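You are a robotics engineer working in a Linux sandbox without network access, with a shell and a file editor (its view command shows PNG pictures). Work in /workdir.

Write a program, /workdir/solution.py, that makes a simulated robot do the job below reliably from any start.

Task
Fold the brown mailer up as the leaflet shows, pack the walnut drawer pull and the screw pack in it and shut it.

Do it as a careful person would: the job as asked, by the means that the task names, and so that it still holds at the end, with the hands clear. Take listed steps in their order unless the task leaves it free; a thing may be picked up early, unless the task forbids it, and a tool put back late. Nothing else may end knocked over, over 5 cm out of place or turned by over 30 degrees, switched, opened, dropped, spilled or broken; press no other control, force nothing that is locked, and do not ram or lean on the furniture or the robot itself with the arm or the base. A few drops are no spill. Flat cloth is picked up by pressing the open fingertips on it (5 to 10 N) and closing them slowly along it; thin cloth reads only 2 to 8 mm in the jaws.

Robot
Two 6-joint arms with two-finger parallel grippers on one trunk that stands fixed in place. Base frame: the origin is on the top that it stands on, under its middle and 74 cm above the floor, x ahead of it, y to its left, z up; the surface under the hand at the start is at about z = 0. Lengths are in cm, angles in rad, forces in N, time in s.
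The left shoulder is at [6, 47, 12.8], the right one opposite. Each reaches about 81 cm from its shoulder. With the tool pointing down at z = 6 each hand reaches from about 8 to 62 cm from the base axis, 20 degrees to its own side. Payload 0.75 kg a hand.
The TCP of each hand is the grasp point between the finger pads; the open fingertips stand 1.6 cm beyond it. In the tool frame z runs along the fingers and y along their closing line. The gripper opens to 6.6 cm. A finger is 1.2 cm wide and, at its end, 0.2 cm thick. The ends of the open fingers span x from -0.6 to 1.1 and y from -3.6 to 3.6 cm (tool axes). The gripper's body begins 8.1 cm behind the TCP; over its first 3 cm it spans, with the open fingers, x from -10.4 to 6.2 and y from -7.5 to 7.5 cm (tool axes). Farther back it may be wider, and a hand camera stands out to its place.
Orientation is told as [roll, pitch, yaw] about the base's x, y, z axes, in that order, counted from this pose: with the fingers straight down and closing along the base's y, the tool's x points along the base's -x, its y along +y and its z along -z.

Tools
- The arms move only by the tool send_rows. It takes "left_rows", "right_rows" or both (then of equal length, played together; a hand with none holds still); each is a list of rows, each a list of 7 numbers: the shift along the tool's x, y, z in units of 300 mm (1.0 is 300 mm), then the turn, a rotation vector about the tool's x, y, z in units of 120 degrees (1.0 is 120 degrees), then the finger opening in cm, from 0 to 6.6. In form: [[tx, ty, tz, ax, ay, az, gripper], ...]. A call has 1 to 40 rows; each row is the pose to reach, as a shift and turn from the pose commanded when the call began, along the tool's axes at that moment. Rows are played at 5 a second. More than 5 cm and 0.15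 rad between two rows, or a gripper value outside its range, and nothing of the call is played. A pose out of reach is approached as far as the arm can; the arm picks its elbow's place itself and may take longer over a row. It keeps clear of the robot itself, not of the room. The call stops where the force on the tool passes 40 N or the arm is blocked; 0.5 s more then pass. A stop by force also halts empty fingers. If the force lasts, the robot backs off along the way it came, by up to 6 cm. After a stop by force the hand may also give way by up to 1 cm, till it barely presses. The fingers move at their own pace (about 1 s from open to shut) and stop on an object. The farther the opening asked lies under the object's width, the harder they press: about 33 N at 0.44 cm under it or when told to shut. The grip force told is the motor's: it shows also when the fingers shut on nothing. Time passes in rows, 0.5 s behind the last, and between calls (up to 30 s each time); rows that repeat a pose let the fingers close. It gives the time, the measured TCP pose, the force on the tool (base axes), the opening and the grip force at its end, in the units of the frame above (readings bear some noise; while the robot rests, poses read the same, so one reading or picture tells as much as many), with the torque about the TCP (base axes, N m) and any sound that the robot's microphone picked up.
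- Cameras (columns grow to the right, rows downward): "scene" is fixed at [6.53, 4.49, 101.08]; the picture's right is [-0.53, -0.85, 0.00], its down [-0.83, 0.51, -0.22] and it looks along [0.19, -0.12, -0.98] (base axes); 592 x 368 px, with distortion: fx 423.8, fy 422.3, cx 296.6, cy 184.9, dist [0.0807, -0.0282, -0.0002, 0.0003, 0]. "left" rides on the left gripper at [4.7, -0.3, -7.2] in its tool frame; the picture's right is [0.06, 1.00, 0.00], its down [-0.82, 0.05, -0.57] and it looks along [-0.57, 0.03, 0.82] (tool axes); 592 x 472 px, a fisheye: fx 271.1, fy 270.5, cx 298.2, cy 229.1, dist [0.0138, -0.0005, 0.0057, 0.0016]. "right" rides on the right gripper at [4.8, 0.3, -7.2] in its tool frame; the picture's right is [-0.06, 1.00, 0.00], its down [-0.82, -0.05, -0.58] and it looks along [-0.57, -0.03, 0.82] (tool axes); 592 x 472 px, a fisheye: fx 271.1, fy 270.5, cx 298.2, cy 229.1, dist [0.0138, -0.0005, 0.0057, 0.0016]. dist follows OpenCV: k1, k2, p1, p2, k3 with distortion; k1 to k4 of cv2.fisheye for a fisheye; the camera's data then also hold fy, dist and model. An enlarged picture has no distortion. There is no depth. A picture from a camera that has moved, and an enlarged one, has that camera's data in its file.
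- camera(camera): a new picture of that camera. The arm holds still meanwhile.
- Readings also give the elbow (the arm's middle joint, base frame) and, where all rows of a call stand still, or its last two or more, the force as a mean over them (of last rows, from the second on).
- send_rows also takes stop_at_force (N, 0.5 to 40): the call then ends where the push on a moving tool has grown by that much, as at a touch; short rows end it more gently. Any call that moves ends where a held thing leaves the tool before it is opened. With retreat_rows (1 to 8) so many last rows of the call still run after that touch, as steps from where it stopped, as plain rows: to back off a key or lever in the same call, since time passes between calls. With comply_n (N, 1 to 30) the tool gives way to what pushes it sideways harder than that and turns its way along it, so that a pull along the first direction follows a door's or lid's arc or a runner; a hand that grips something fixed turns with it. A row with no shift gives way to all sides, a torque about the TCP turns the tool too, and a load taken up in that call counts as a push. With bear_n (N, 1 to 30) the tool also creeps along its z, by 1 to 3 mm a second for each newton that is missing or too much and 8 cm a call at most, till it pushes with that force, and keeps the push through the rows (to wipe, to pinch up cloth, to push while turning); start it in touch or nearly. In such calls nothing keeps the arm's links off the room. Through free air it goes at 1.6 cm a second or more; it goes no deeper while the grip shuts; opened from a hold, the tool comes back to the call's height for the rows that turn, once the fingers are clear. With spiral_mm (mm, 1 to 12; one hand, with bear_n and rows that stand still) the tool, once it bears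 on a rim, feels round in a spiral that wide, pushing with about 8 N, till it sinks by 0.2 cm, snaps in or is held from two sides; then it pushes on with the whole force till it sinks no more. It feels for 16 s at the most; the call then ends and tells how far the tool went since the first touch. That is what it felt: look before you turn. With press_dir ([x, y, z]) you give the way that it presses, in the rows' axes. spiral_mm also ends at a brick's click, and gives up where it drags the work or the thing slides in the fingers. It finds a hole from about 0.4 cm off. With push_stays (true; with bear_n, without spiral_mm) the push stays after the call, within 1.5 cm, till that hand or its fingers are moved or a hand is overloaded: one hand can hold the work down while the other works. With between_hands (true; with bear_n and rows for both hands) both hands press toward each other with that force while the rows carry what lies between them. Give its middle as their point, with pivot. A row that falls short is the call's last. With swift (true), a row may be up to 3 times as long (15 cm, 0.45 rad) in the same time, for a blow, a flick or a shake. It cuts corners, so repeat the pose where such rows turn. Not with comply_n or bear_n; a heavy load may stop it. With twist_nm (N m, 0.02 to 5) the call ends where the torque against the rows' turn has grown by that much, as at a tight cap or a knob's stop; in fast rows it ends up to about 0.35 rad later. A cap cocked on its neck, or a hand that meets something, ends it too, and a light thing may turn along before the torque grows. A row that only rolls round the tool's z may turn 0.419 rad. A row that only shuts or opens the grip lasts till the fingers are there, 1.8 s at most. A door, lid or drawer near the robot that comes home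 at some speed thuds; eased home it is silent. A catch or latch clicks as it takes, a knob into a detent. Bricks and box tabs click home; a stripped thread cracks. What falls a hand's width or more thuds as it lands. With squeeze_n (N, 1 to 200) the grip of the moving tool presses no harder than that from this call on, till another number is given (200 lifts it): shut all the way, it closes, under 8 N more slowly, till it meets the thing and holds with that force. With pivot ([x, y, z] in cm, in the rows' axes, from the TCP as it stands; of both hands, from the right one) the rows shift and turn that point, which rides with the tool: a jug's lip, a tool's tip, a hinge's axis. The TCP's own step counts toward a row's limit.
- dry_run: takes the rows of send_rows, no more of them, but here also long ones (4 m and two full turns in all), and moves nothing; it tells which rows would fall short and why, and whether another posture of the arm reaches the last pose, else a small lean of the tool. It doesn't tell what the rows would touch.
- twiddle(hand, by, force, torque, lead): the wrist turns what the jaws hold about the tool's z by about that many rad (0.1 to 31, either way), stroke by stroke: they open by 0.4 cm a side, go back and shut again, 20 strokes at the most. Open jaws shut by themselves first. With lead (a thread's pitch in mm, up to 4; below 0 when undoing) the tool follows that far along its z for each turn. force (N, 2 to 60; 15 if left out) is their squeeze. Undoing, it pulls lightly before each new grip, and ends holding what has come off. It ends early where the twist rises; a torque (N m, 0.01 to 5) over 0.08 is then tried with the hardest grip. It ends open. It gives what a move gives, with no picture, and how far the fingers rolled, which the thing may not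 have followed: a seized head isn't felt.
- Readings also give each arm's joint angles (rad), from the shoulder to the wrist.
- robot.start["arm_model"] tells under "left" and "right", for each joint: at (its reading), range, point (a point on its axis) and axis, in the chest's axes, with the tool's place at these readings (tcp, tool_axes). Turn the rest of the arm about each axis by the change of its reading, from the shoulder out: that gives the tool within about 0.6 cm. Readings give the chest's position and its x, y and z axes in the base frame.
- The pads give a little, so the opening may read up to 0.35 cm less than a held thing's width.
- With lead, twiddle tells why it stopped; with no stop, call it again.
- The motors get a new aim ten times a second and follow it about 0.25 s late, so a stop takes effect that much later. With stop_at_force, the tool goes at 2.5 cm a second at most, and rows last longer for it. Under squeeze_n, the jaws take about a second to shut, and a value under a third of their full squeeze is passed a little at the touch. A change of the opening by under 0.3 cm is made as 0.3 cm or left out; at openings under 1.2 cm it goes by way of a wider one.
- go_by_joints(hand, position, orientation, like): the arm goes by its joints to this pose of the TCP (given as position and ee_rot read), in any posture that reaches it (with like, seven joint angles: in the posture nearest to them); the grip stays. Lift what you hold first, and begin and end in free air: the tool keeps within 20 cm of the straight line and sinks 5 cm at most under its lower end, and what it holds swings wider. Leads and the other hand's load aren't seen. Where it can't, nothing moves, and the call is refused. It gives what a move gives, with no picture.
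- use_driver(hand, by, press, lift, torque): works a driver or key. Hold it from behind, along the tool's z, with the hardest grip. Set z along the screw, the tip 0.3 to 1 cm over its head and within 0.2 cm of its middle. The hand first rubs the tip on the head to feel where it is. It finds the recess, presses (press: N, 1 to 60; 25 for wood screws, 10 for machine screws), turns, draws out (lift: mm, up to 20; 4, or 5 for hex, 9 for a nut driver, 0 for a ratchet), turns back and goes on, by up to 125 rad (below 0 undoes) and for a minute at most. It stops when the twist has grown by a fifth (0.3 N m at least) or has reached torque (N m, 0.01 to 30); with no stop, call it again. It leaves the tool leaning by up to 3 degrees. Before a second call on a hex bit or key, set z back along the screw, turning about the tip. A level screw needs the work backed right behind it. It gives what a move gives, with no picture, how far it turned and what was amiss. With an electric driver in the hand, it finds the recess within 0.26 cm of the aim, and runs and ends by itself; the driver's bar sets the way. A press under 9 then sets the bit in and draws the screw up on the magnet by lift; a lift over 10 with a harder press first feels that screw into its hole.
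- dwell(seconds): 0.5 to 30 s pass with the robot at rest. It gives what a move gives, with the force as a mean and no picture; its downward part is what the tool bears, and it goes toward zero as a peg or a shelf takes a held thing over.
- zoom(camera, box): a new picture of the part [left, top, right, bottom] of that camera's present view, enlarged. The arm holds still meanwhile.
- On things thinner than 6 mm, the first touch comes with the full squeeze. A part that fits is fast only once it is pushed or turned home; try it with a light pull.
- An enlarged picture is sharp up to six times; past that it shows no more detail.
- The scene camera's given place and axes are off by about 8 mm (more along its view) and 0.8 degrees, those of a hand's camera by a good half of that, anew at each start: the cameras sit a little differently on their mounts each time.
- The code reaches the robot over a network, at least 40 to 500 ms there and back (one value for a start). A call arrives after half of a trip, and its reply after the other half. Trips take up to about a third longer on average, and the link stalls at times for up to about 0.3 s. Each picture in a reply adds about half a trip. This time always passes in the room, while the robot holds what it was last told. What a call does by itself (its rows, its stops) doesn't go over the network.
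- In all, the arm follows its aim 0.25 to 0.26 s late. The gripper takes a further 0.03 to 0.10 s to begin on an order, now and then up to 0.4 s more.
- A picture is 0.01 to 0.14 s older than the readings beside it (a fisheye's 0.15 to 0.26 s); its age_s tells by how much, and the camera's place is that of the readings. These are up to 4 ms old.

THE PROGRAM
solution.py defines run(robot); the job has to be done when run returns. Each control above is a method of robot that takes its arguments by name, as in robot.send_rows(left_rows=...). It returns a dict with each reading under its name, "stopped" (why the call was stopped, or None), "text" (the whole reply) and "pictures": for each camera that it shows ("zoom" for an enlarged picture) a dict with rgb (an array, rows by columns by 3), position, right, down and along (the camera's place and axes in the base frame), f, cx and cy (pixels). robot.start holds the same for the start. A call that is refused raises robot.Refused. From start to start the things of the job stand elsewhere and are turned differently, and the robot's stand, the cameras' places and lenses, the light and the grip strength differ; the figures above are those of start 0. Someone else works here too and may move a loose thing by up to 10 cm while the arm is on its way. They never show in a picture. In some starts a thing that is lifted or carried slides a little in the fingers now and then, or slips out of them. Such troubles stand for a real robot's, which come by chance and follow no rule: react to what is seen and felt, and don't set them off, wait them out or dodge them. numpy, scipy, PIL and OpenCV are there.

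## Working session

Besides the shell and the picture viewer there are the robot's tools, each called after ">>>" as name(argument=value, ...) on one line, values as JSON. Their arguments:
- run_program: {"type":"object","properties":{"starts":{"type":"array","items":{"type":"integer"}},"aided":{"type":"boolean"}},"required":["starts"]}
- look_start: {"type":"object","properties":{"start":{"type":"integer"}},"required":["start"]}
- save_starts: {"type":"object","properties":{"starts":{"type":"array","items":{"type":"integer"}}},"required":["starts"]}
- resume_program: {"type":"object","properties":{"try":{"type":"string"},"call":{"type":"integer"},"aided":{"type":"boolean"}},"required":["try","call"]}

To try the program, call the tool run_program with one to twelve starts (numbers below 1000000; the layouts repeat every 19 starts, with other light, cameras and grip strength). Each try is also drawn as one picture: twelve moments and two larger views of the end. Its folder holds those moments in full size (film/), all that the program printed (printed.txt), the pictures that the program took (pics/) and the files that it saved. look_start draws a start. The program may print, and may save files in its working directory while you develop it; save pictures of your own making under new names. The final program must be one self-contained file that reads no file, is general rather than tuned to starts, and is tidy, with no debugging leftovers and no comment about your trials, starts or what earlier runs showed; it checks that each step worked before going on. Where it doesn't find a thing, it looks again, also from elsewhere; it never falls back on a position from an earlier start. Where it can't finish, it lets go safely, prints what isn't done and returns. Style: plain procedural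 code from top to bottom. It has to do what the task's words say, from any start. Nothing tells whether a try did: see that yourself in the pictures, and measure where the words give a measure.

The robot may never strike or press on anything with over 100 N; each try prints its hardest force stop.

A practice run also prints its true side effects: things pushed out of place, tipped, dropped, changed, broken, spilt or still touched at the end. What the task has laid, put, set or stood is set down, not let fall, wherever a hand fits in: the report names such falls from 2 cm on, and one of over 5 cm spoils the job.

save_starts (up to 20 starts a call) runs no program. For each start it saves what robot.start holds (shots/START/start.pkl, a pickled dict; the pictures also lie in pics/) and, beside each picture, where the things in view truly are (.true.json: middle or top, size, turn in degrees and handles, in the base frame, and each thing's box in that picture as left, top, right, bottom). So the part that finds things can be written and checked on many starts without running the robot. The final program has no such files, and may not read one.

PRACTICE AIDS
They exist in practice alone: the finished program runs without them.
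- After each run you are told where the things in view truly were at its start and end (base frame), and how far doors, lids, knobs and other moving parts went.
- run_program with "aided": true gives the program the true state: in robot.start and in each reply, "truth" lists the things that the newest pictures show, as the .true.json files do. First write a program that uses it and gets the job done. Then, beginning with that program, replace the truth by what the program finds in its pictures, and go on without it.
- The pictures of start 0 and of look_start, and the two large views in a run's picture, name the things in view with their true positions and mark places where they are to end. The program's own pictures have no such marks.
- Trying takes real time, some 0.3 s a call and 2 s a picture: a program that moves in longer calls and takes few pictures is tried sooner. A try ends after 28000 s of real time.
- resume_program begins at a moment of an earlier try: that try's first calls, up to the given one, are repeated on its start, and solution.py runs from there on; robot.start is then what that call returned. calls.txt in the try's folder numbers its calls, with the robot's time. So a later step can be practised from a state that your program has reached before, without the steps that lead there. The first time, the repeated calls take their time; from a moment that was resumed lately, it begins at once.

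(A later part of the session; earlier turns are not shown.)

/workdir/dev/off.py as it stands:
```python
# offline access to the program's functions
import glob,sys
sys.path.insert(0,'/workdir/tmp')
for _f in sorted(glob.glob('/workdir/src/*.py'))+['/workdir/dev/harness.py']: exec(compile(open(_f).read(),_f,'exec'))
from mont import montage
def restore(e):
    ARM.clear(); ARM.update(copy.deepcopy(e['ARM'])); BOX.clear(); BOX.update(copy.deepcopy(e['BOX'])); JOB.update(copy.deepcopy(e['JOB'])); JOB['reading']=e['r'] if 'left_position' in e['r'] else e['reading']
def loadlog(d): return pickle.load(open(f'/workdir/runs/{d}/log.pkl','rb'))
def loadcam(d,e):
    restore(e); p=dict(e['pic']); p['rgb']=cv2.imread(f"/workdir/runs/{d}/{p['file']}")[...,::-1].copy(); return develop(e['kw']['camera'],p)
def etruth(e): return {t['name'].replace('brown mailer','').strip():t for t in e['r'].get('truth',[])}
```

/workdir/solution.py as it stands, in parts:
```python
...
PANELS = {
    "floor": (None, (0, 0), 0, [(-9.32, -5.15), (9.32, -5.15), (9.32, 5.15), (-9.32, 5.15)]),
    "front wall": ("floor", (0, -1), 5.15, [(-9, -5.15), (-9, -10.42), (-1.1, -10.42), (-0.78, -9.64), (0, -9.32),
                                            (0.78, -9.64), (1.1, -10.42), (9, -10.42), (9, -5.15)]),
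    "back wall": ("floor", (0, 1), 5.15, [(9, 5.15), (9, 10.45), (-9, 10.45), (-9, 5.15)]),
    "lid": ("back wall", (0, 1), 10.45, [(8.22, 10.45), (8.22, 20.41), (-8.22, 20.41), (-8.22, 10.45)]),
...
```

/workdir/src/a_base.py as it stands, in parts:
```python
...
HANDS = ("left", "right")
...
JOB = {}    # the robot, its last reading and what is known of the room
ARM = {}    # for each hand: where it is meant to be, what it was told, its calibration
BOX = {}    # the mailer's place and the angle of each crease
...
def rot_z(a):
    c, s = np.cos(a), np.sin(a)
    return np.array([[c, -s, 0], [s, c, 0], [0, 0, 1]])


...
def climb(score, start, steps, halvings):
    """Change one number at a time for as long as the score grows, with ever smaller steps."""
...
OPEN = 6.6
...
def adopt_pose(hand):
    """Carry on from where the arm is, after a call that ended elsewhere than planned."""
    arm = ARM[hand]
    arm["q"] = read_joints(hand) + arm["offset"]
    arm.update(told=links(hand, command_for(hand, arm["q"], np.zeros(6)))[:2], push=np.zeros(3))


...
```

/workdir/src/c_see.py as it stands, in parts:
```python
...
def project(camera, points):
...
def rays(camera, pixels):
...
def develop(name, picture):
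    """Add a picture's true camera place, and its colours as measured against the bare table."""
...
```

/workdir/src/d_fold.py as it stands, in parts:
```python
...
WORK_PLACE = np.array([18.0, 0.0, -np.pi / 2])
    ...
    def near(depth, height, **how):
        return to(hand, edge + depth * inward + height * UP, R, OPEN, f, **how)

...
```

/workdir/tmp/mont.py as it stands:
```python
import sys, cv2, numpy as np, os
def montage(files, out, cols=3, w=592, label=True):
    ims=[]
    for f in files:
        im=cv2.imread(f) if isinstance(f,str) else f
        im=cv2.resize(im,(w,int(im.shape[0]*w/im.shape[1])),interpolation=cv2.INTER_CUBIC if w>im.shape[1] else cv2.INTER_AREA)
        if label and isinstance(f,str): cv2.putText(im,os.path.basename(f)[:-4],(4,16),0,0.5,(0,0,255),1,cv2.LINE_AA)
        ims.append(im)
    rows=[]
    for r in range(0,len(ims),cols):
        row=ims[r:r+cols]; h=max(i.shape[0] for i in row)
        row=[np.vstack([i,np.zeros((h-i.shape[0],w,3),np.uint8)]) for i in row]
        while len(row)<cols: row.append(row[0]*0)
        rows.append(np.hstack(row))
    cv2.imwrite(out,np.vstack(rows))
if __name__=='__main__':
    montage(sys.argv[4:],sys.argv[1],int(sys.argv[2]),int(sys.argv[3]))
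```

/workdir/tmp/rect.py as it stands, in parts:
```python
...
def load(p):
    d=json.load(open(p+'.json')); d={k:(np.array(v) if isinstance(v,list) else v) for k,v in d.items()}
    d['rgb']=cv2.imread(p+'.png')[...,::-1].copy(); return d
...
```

```bash
cd /workdir; for r in 038 039 040; do echo == $r; cut -c1-170 runs/${r}_start7/notes.txt | head -60; done
```

```text
== 038
[174 441s] nudge: fw=84 lbe=91 lfe=90 rbe=92 rlw=6.1 | 17.4,1.0,-90 | l[-1  0 -1] r[ 1 10  1]
[176 444s] MARK nudged: bw=83 fw=84 lbe=91 lfe=90 rbe=92 rlw=6.1 | 17.4,1.0,-90 | l[-1  0 -1] r[1 1 1]
[177 449s] again: rfe=91 row=49 | 17.4,1.0,-90 | l[-1  0 -1] r[ 1 -1 -1]
[178 452s] 90: riw=3.3 row=85 rwt=3.8 | 17.4,1.0,-90 | l[-1  0 -1] r[ 1  0 -1]
[179 453s] roll 15 10: riw=9.4 row=91 rwt=12 | 17.4,1.0,-90 | l[-1  0 -1] r[2 1 0]
[180 454s] roll 40 12: rbe=96 rfe=97 riw=12 rwt=35 | 17.4,1.0,-90 | l[-1  0 -1] r[-1  1  2]
[181 455s] roll 65 12: rbe=92 rfe=91 row=88 rwt=62 | 17.4,1.0,-90 | l[-1  0 -1] r[-2  1  3]
[182 456s] roll 90 12: riw=9.9 rwt=86 | 17.4,1.0,-90 | l[-1  0 -1] r[-1  1  3]
[183 457s] roll 100 25: rbe=97 rfe=96 riw=27 row=91 rwt=88 | 17.4,1.0,-90 | l[-1  0 -1] r[-2  1  4]
  ! 184 stopped in row 2 (right hand): the held thing left the tool; the commanded pose is now the measured one
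[184 459s] roll 100 50: rbe=89 rfe=89 riw=56 row=88 rwt=90 | 17.4,1.0,-90 | l[0 0 0] r[0 0 0]
[185 461s] roll 95 75: riw=70 | 17.4,1.0,-90 | l[0 0 0] r[-2  2  7]g1.87
[186 463s] pinched: riw=74 | 17.4,1.0,-90 | l[0 0 0] r[-2  2  7]g1.76
[189 469s] sync: riw=40 row=52 rwt=51 | 17.3,0.6,-90 | l[-1  0 -3] r[ 0 -1 -1]
[189 469s] MARK right: fw=84 lbe=91 lfe=90 rbe=89 rfe=89 riw=40 rlw=6.1 row=52 rwt=51 | 17.3,0.6,-90 | l[-1  0 -3] r[ 0 -1 -1]
== 039
[177 449s] again: fw=84 lbe=91 lfe=90 rbe=92 rfe=91 rlw=6.1 row=49 | 17.4,1.0,-90 | l[-1  0 -1] r[ 1 -1 -1]
[178 452s] 90: riw=3.3 row=85 rwt=3.8 | 17.4,1.0,-90 | l[-1  0 -1] r[ 1  0 -1]
[179 453s] roll 15 10: riw=9.4 row=91 rwt=12 | 17.4,1.0,-90 | l[-1  0 -1] r[2 1 0]
[180 454s] roll 40 12: rbe=96 rfe=98 riw=13 rwt=35 | 17.4,1.0,-90 | l[-1  0 -1] r[-1  1  2]
[181 455s] roll 65 12: rbe=92 rfe=91 row=88 rwt=62 | 17.4,1.0,-90 | l[-1  0 -1] r[-2  1  3]
[182 456s] roll 90 12: riw=10 rwt=85 | 17.4,1.0,-90 | l[-1  0 -1] r[-2  1  2]
[183 457s] roll 100 25: bw=83 rbe=95 riw=27 row=91 rwt=88 | 17.4,1.0,-90 | l[-1  0 -1] r[-2  1  4]
  ! 184 stopped in row 2 (right hand): the held thing left the tool; the commanded pose is now the measured one
[184 459s] roll 95 50: rfe=96 riw=50 | 17.4,1.0,-90 | l[0 0 0] r[0 0 0]
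out 2.380118905238631
  ! 185 stopped in row 2 (right hand): the held thing left the tool; the commanded pose is now the measured one
[185 461s] roll 80 82: rbe=92 rfe=92 riw=67 rwt=91 | 17.4,1.0,-90 | l[0 0 0] r[0 0 0]
[186 462s] roll 78 98: rbe=89 rfe=89 riw=71 row=89 | 17.4,1.0,-90 | l[0 0 0] r[-3  1  2]g1.50
[187 464s] pinched:  | 17.4,1.0,-90 | l[0 0 0] r[-3  1  2]g1.45
[189 466s] tilt 78: riw=105 rwt=70 | 17.4,1.0,-90 | l[0 0 0] r[-1  2  4]g1.10
  ! 190 heard: click
[190 468s] tilt 100: riw=101 row=90 rwt=80 | 17.4,1.1,-90 | l[ 1 -1  0] r[-1  2  1]g0.99
[192 474s] sync: fw=88 | 17.4,1.2,-90 | l[-1  1 -3] r[ 0  0 -1]
[194 474s] MARK right: fw=88 lbe=91 lfe=90 rbe=89 rfe=89 riw=100 rlw=6.1 row=90 rwt=80 | 17.4,1.2,-90 | l[-1  1 -3] r[ 0  0 -1]
== 040
[198 490s] pinch: bw=88 fw=89 lfe=90 rbe=89 rfe=89 riw=100 row=90 rwt=80 | 17.4,1.1,-90 | l[ 0 -1 -1] r[ 1 -1 -3]g0.22
[199 491s] tipped:  | 17.8,1.1,-90 t13 | l[ 1 -1  1] r[ 1  1 -3]g0.22
[201 493s] in: lbe=91 | 17.7,1.2,-90 t13 | l[-1 -1 -1] r[ 1  1 -3]g0.22
[202 497s] let down: low=3.4 lwt=1.6 | 17.4,1.1,-91 t1 | l[ 0  0 -1] r[ 1  0 -2]
[202 497s] sync:  | 17.4,1.1,-91 t1 | l[ 0  0 -1] r[ 1  0 -2]
[203 502s] sync: liw=2.1 low=5.8 | 17.5,0.9,-91 | l[1 2 1] r[ 1  1 -1]
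[204 504s] 60: liw=6.5 low=52 lwt=7.6 | 17.5,0.9,-91 | l[-2  0 -2] r[ 1  1 -1]
[205 510s] 100: liw=9.0 low=90 lwt=11 | 17.5,0.9,-91 | l[ 0  1 -2] r[ 1  1 -1]
[206 512s] down: liw=1.4 low=49 lwt=1.4 rlw=6.1 | 17.5,0.9,-91 | l[ 1  1 -1] r[ 1  1 -1]
[206 512s] MARK raised: bw=88 fw=90 low=49 rbe=89 rfe=89 riw=99 rlw=6.1 row=90 rwt=80 | 17.5,0.9,-91 | l[ 1  1 -1] r[ 1  1 -1]
[209 519s] again: lbe=91 lfe=90 | 17.5,0.9,-91 | l[0 0 0] r[ 1  1 -1]
[210 521s] 90: liw=2.8 low=85 lwt=3.3 | 17.5,0.9,-91 | l[-1  0 -2] r[ 1  1 -1]
[211 522s] roll 15 10: liw=9.4 low=90 lwt=12 | 17.5,0.9,-91 | l[-1  1 -1] r[ 1  1 -1]
[212 523s] roll 40 12: liw=13 lwt=34 | 17.5,0.9,-91 | l[1 1 2] r[ 1  1 -1]
[213 524s] roll 65 12: low=89 lwt=59 | 17.5,0.9,-91 | l[2 1 4] r[ 1  1 -1]
[214 526s] roll 90 12: liw=10 low=86 lwt=88 | 17.5,0.9,-91 | l[1 1 2] r[ 1  1 -1]
[215 526s] roll 100 25: liw=17 low=88 lwt=98 | 17.5,0.9,-91 | l[2 1 3] r[ 1  1 -1]
  ! 216 stopped in row 1 (left hand): the held thing left the tool; the commanded pose is now the measured one
[216 528s] roll 95 50: liw=40 | 17.5,0.9,-91 | l[0 0 0] r[0 0 0]
[217 529s] roll 80 82: liw=58 low=90 | 17.5,0.9,-91 | l[2 1 2] r[0 0 0]
[218 531s] tilt 68: liw=96 lwt=75 | 17.5,0.9,-91 | l[4 1 4]g1.43 r[0 0 0]
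[219 532s] tilt 92: liw=98 lwt=73 | 17.5,1.0,-91 | l[3 1 4]g1.17 r[-1  0  0]
[220 535s] tilt 66: liw=132 lwt=31 | 17.5,0.9,-91 t1 | l[4 1 5]g1.41 r[-1  0  1]
  ! 221 heard: click
[221 537s] tilt 99: liw=94 lwt=87 | 17.5,1.0,-91 | l[1 1 2]g0.97 r[-1  0  1]
[223 542s] sync:  | 17.6,0.8,-91 | l[0 1 0] r[ 1  0 -2]
[225 542s] MARK left: fw=90 lbe=89 lfe=89 liw=94 low=90 lwt=85 rfe=89 riw=99 rlw=6.2 row=90 rwt=80 | 17.6,0.8,-91 | l[0 1 0] r[ 1  0 -2]
```

```bash
cd /workdir; ls shots/3 shots/3/pics; python3 tmp/mont.py tmp/a.png 3 592 shots/3/pics/*scene.png shots/3/pics/*left.png shots/3/pics/*right.png shots/13/pics/*scene.png shots/13/pics/*left.png shots/13/pics/*right.png; python3 - <<'E'
import json,glob
for i in range(19):
    T={}
    for f in glob.glob(f'/workdir/shots/{i}/pics/*.true.json'):
        for t in json.load(open(f))['things']:
            if 'now' not in t and 'centre' in t: T[t['name']]=t
    print(i,' | '.join(f"{n.split()[-1]} {t['centre'][0]:.0f},{t['centre'][1]:.0f},{t['yaw']:.0f}" for n,t in sorted(T.items())))
E
```

```text
shots/3:
pics
start.pkl

shots/3/pics:
000_left.json
000_left.png
000_left.true.json
000_right.json
000_right.png
000_right.true.json
000_scene.json
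000_scene.png
000_scene.true.json
0 mailer 22,5,-62 | leaflet 62,10,-86 | pack 40,-21,174 | pull 19,-28,-86
1 mailer 25,-4,-59 | pack 46,-15,-134 | pull 22,-32,-1
2 mailer 17,9,-100 | leaflet 64,1,-90 | pack 25,-33,63 | pull 24,-25,158
3 mailer 24,1,66 | pack 27,24,159 | pull 21,33,167
4 mailer 16,6,-88 | pack 28,-24,20 | pull 14,-31,19
5 mailer 18,8,-105 | leaflet 53,15,-89 | pack 27,-25,-168 | pull 16,-28,-128
6 mailer 20,-2,-90 | pack 29,-25,-129 | pull 16,-35,-28
7 mailer 22,2,-79 | leaflet 61,7,-93 | pack 35,-24,-108 | pull 22,-27,-45
8 mailer 27,-0,-51 | pack 16,-34,-50 | pull 40,-34,-151
9 mailer 16,-2,-113 | pack 42,-20,66 | pull 25,-28,-40
10 mailer 17,7,-123 | leaflet 61,4,-99 | pack 40,-21,174 | pull 23,-22,-78
11 mailer 31,-1,-116 | pack 43,-31,95 | pull 12,-24,-98
12 mailer 16,4,-67 | leaflet 62,0,-88 | pack 38,-24,110 | pull 20,-30,114
13 mailer 16,-2,79 | pack 11,22,71 | pull 34,10,-40
14 mailer 17,4,-116 | pack 10,-32,-152 | pull 14,-21,13
15 mailer 18,9,-105 | leaflet 58,15,-101 | pack 23,-23,-115 | pull 6,-18,28
16 mailer 17,1,-81 | pack 37,-26,67 | pull 30,-26,80
17 mailer 14,-1,-98 | pack 30,-24,63 | pull 19,-35,-156
18 mailer 17,3,-125 | pack 22,-22,146 | pull 31,-30,-11
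```

View /workdir/tmp/a.png

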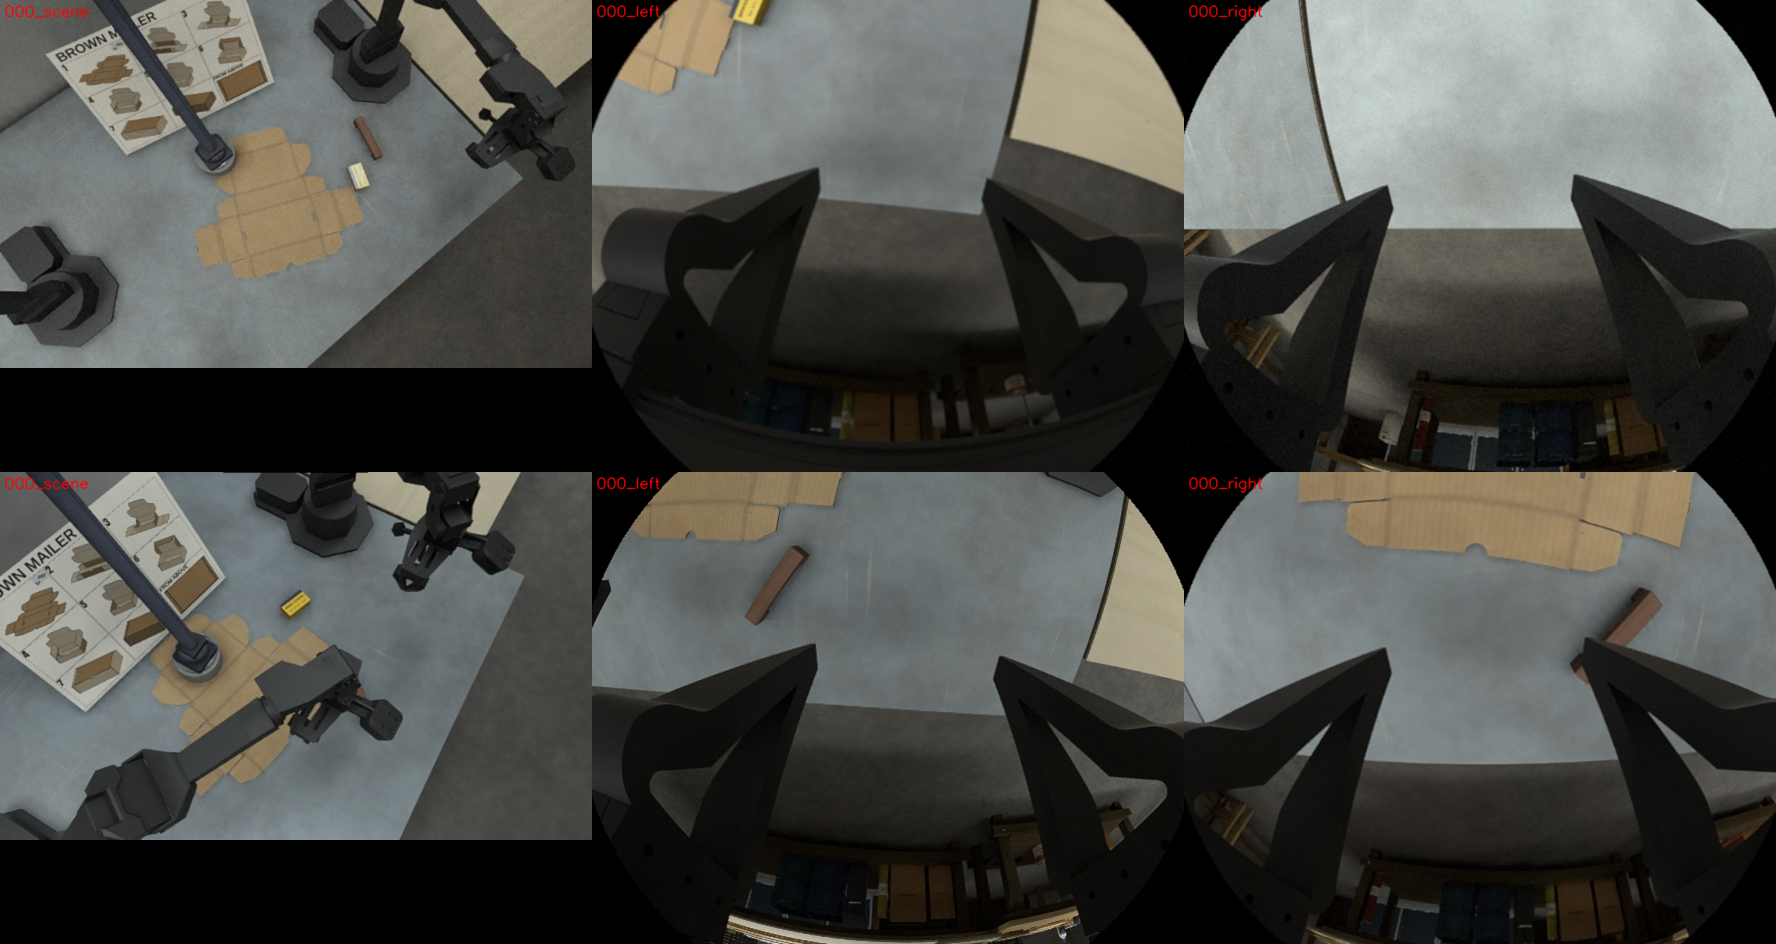

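```bash
cd /workdir; cat > src/e_pack.py <<'E'
# ---------------------------------------------------------------- the goods

PACK, PULL = "screw pack", "walnut drawer pull"
GOODS = {PACK: (6.2, 3.6, 2.2), PULL: (11.6, 2.2, 2.6)}
PARKING = {PACK: ((38, 37, 0.35), (31, 45, 0)), PULL: ((31, 45, 0), (37, 37, 0.35))}   # x, y and heading on the left
SLOTS = {PACK: (2.5, 2.5, 20), PULL: (0, -1.3, 2)}                                     # u, v and the hand's lean


def corners(name, place):
    signs = np.array([(a, b, c) for a in (-0.5, 0.5) for b in (-0.5, 0.5) for c in (0, 1)])
    return signs * GOODS[name] @ rot_z(place[2]).T + [*place[:2], 0]


def colour_of(camera, name):
    """Where a picture shows the pull's red wood, or the pack's yellow, its blue stripe or its gloss."""
    hue, warm, light = camera["hue"], camera["warm"], camera["light"]
    if name == PULL:
        mask = (hue > 0.045) & (warm > 0.2) & (light > 0.1)
    else:
        mask = ((hue < -0.1) & (warm > 0.3) & (light > 0.3)) | ((warm < -0.35) & (light > 0.2)) | (light > 1.3)
    return cv2.medianBlur(mask.astype(np.uint8), 5)


def spot_thing(camera, name, near=None):
    """A thing's x, y and heading from the patch of its colour that best has its shape. None if there is none."""
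    mask, best = colour_of(camera, name), (0.5, None)
    count, labels, boxes, _ = cv2.connectedComponentsWithStats(cv2.dilate(mask, np.ones((3, 3))))
    for k in 1 + np.argsort(-boxes[1:, 4])[:15]:
        patch = mask * (labels == k)
        directions = rays(camera, np.argwhere(patch)[:, ::-1])
        points = camera["position"] + directions * (0.7 * GOODS[name][2] - camera["position"][2]) / directions[:, 2:]
        middle = points[:, :2].mean(0)
        if directions[:, 2].max() > -0.3 or np.ptp(points, axis=0).max() > 1.6 * GOODS[name][0]:
            continue
        if not (-8 < middle[0] < 58 and abs(middle[1]) < 57) or (near is not None and np.linalg.norm(middle - near[:2]) > 15):
            continue

        def overlap(place):
            outline = cv2.convexHull(np.round(8 * project(camera, corners(name, place))).astype(np.int32))
            shape = cv2.fillConvexPoly(np.zeros_like(patch), outline, 1, shift=3)
            return cv2.countNonZero(shape & patch) / cv2.countNonZero(shape | patch)

        long_way = np.linalg.svd(points[:, :2] - middle, full_matrices=False)[2][0]
        best = max(best, climb(overlap, [*middle, np.arctan2(*long_way[::-1])], [0.4, 0.4, 0.1], 3), key=lambda fit: fit[0])
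    JOB["fit"] = best[0]
    return best[1]

E
cat > src/f_run.py <<'E'
# ---------------------------------------------------------------- the job

def begin(robot):
    JOB.update(robot=robot, reading=robot.start, heard=0, carrying=None, table={}, surveys=[], goods={},
               errors={"scene": np.zeros(6), "left": np.zeros(12), "right": np.zeros(12)})
    BOX.update(dict.fromkeys(PANELS, 0.0) | dict(zip(PLACE, WORK_PLACE)))
    for hand in HANDS:
        ARM[hand] = dict(offset=np.zeros(6), way=np.zeros(6), grip=OPEN, pin=None)
        adopt_pose(hand)
    JOB["cameras"] = {name: develop(name, picture) for name, picture in robot.start["pictures"].items()}

E
cat > tmp/g.py <<'E'
exec(open('/workdir/dev/off.py').read())
class R: pass
for d in sorted(glob.glob('/workdir/shots/*'),key=lambda s:int(s.split('/')[-1])):
    R.start=pickle.load(open(d+'/start.pkl','rb')); begin(R); out=[]
    for cam in('scene','left','right'):
        T={t['name']:t for t in json.load(open(f'{d}/pics/000_{cam}.true.json'))['things']}
        for n in GOODS:
            t0=time.time(); p=spot_thing(JOB['cameras'][cam],n); t=T.get(n)
            if p is None and t is None: continue
            out.append(f"{cam[0]}.{n[-4:]} "+('MISS' if p is None else f"FALSE{p} {JOB['fit']:.2f}" if t is None else f"{JOB['fit']:.2f} d{np.linalg.norm(p[:2]-t['centre'][:2]):.1f} a{(np.degrees(p[2])-t['yaw']+90)%180-90:.0f}"))
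    print(d.split('/')[-1],' | '.join(out))
E
time python3 tmp/g.py
```

```text
0 s.pack 0.72 d1.1 a-5 | s.pull 0.84 d0.9 a1 | l.pack 0.80 d0.9 a-10 | l.pull MISS | r.pack 0.75 d1.3 a7 | r.pull MISS
1 s.pack 0.52 d2.4 a-17 | s.pull 0.73 d2.1 a0 | l.pack MISS | l.pull MISS | r.pack MISS | r.pull 0.90 d0.9 a-1
2 s.pack 0.52 d1.7 a3 | s.pull 0.77 d1.2 a-0 | l.pack MISS | l.pull MISS | r.pack 0.59 d1.3 a2 | r.pull 0.93 d1.7 a1
3 s.pack 0.56 d1.8 a5 | s.pull 0.74 d2.3 a1 | l.pack 0.73 d2.7 a-28 | l.pull MISS | r.pack MISS | r.pull MISS
4 s.pack 0.56 d2.1 a-0 | s.pull 0.76 d1.8 a1 | l.pack MISS | l.pull MISS | r.pack 0.78 d1.8 a5 | r.pull MISS
5 s.pack 0.68 d2.4 a11 | s.pull 0.85 d2.3 a-4 | l.pack 0.53 d0.4 a86 | l.pull MISS | r.pack 0.68 d0.4 a13 | r.pull 0.75 d1.3 a1
6 s.pack MISS | s.pull 0.51 d3.4 a-2 | l.pack 0.85 d1.9 a10 | l.pull MISS | r.pack 0.58 d1.9 a9 | r.pull 0.60 d3.8 a2
7 s.pack 0.69 d1.1 a6 | s.pull 0.83 d0.7 a0 | l.pack 0.84 d1.1 a6 | l.pull MISS | r.pack 0.86 d1.4 a8 | r.pull MISS
8 s.pack 0.53 d0.0 a-19 | s.pull 0.70 d0.7 a0 | l.pack MISS | l.pull MISS | r.pack 0.90 d62.3 a-61 | r.pull 0.80 d1.3 a1
9 s.pack 0.55 d2.6 a-2 | s.pull 0.77 d1.6 a-1 | l.pack MISS | l.pull MISS | r.pack 0.82 d2.8 a1 | r.pull 0.85 d2.0 a-6
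10 s.pack 0.70 d1.4 a4 | s.pull 0.79 d1.1 a0 | l.pack 0.74 d1.3 a-6 | l.pull MISS | r.pack 0.72 d1.9 a5 | r.pull 0.88 d1.7 a-1
11 s.pack 0.62 d4.4 a-1 | s.pull 0.86 d3.2 a-1 | l.pack 0.55 d2.1 a20 | l.pull MISS | r.pack 0.66 d2.2 a-4 | r.pull MISS
12 s.pack 0.69 d2.1 a10 | s.pull 0.86 d1.8 a-1 | l.pack 0.79 d0.9 a-4 | l.pull MISS | r.pack 0.67 d1.4 a3 | r.pull 0.90 d2.6 a6
13 s.pack 0.71 d1.0 a5 | s.pull MISS | l.pack MISS | l.pull 0.84 d1.6 a-0 | r.pack MISS | r.pull 0.51 d5.2 a2
14 s.pack 0.63 d3.6 a-5 | s.pull 0.72 d3.1 a1 | l.pack MISS | l.pull MISS | r.pack MISS | r.pull 0.75 d3.3 a-11
15 s.pack 0.76 d0.5 a7 | s.pull 0.81 d0.2 a-0 | l.pack MISS | l.pull MISS | r.pack 0.97 d1.5 a-3 | r.pull MISS
16 s.pack 0.60 d1.0 a-3 | s.pull 0.78 d0.3 a1 | l.pack MISS | l.pull 0.74 d1.4 a4 | r.pack 0.66 d1.9 a-8 | r.pull 0.86 d1.3 a0
17 s.pack 0.59 d1.4 a-19 | s.pull 0.92 d1.0 a-1 | l.pack 0.68 d5.2 a6 | l.pull MISS | r.pack MISS | r.pull 0.89 d1.5 a5
18 s.pack 0.73 d1.4 a2 | s.pull 0.79 d1.4 a-1 | l.pack MISS | l.pull MISS | r.pack 0.95 d2.0 a90 | r.pull 0.81 d2.7 a-3
real	0m3.218s
user	0m3.136s
sys	0m0.237s
```

```bash
cd /workdir; cat > tmp/g2.py <<'E'
exec(open('/workdir/dev/off.py').read())
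class R: pass
ims=[]
for i,cam,n in((2,'right',PACK),(5,'right',PACK),(6,'right',PACK),(11,'right',PACK),(12,'right',PACK),(16,'right',PACK),(1,'scene',PACK),(8,'scene',PACK),(17,'scene',PACK),(3,'scene',PACK),(8,'right',PULL),(14,'right',PULL)):
    d=f'/workdir/shots/{i}'; R.start=pickle.load(open(d+'/start.pkl','rb')); begin(R); c=JOB['cameras'][cam]
    b=[t for t in json.load(open(f'{d}/pics/000_{cam}.true.json'))['things'] if t['name']==n][0]['box']; s=max(b[2]-b[0],b[3]-b[1])*1.4
    M=np.array([[140/s,0,70-140/s*(b[0]+b[2])/2],[0,140/s,70-140/s*(b[1]+b[3])/2]])
    g=lambda a:cv2.cvtColor(np.clip(a,0,255).astype(np.uint8),cv2.COLOR_GRAY2BGR)
    ims.append(np.vstack([cv2.warpAffine(x,M,(140,140)) for x in(c['rgb'][...,::-1].copy(),g(colour_of(c,n)*255),g(128+c['warm']*150),g(128+c['hue']*500))]))
cv2.imwrite('/workdir/tmp/a.png',np.hstack(ims))
E
python3 tmp/g2.py
```

```text
(no output)
```

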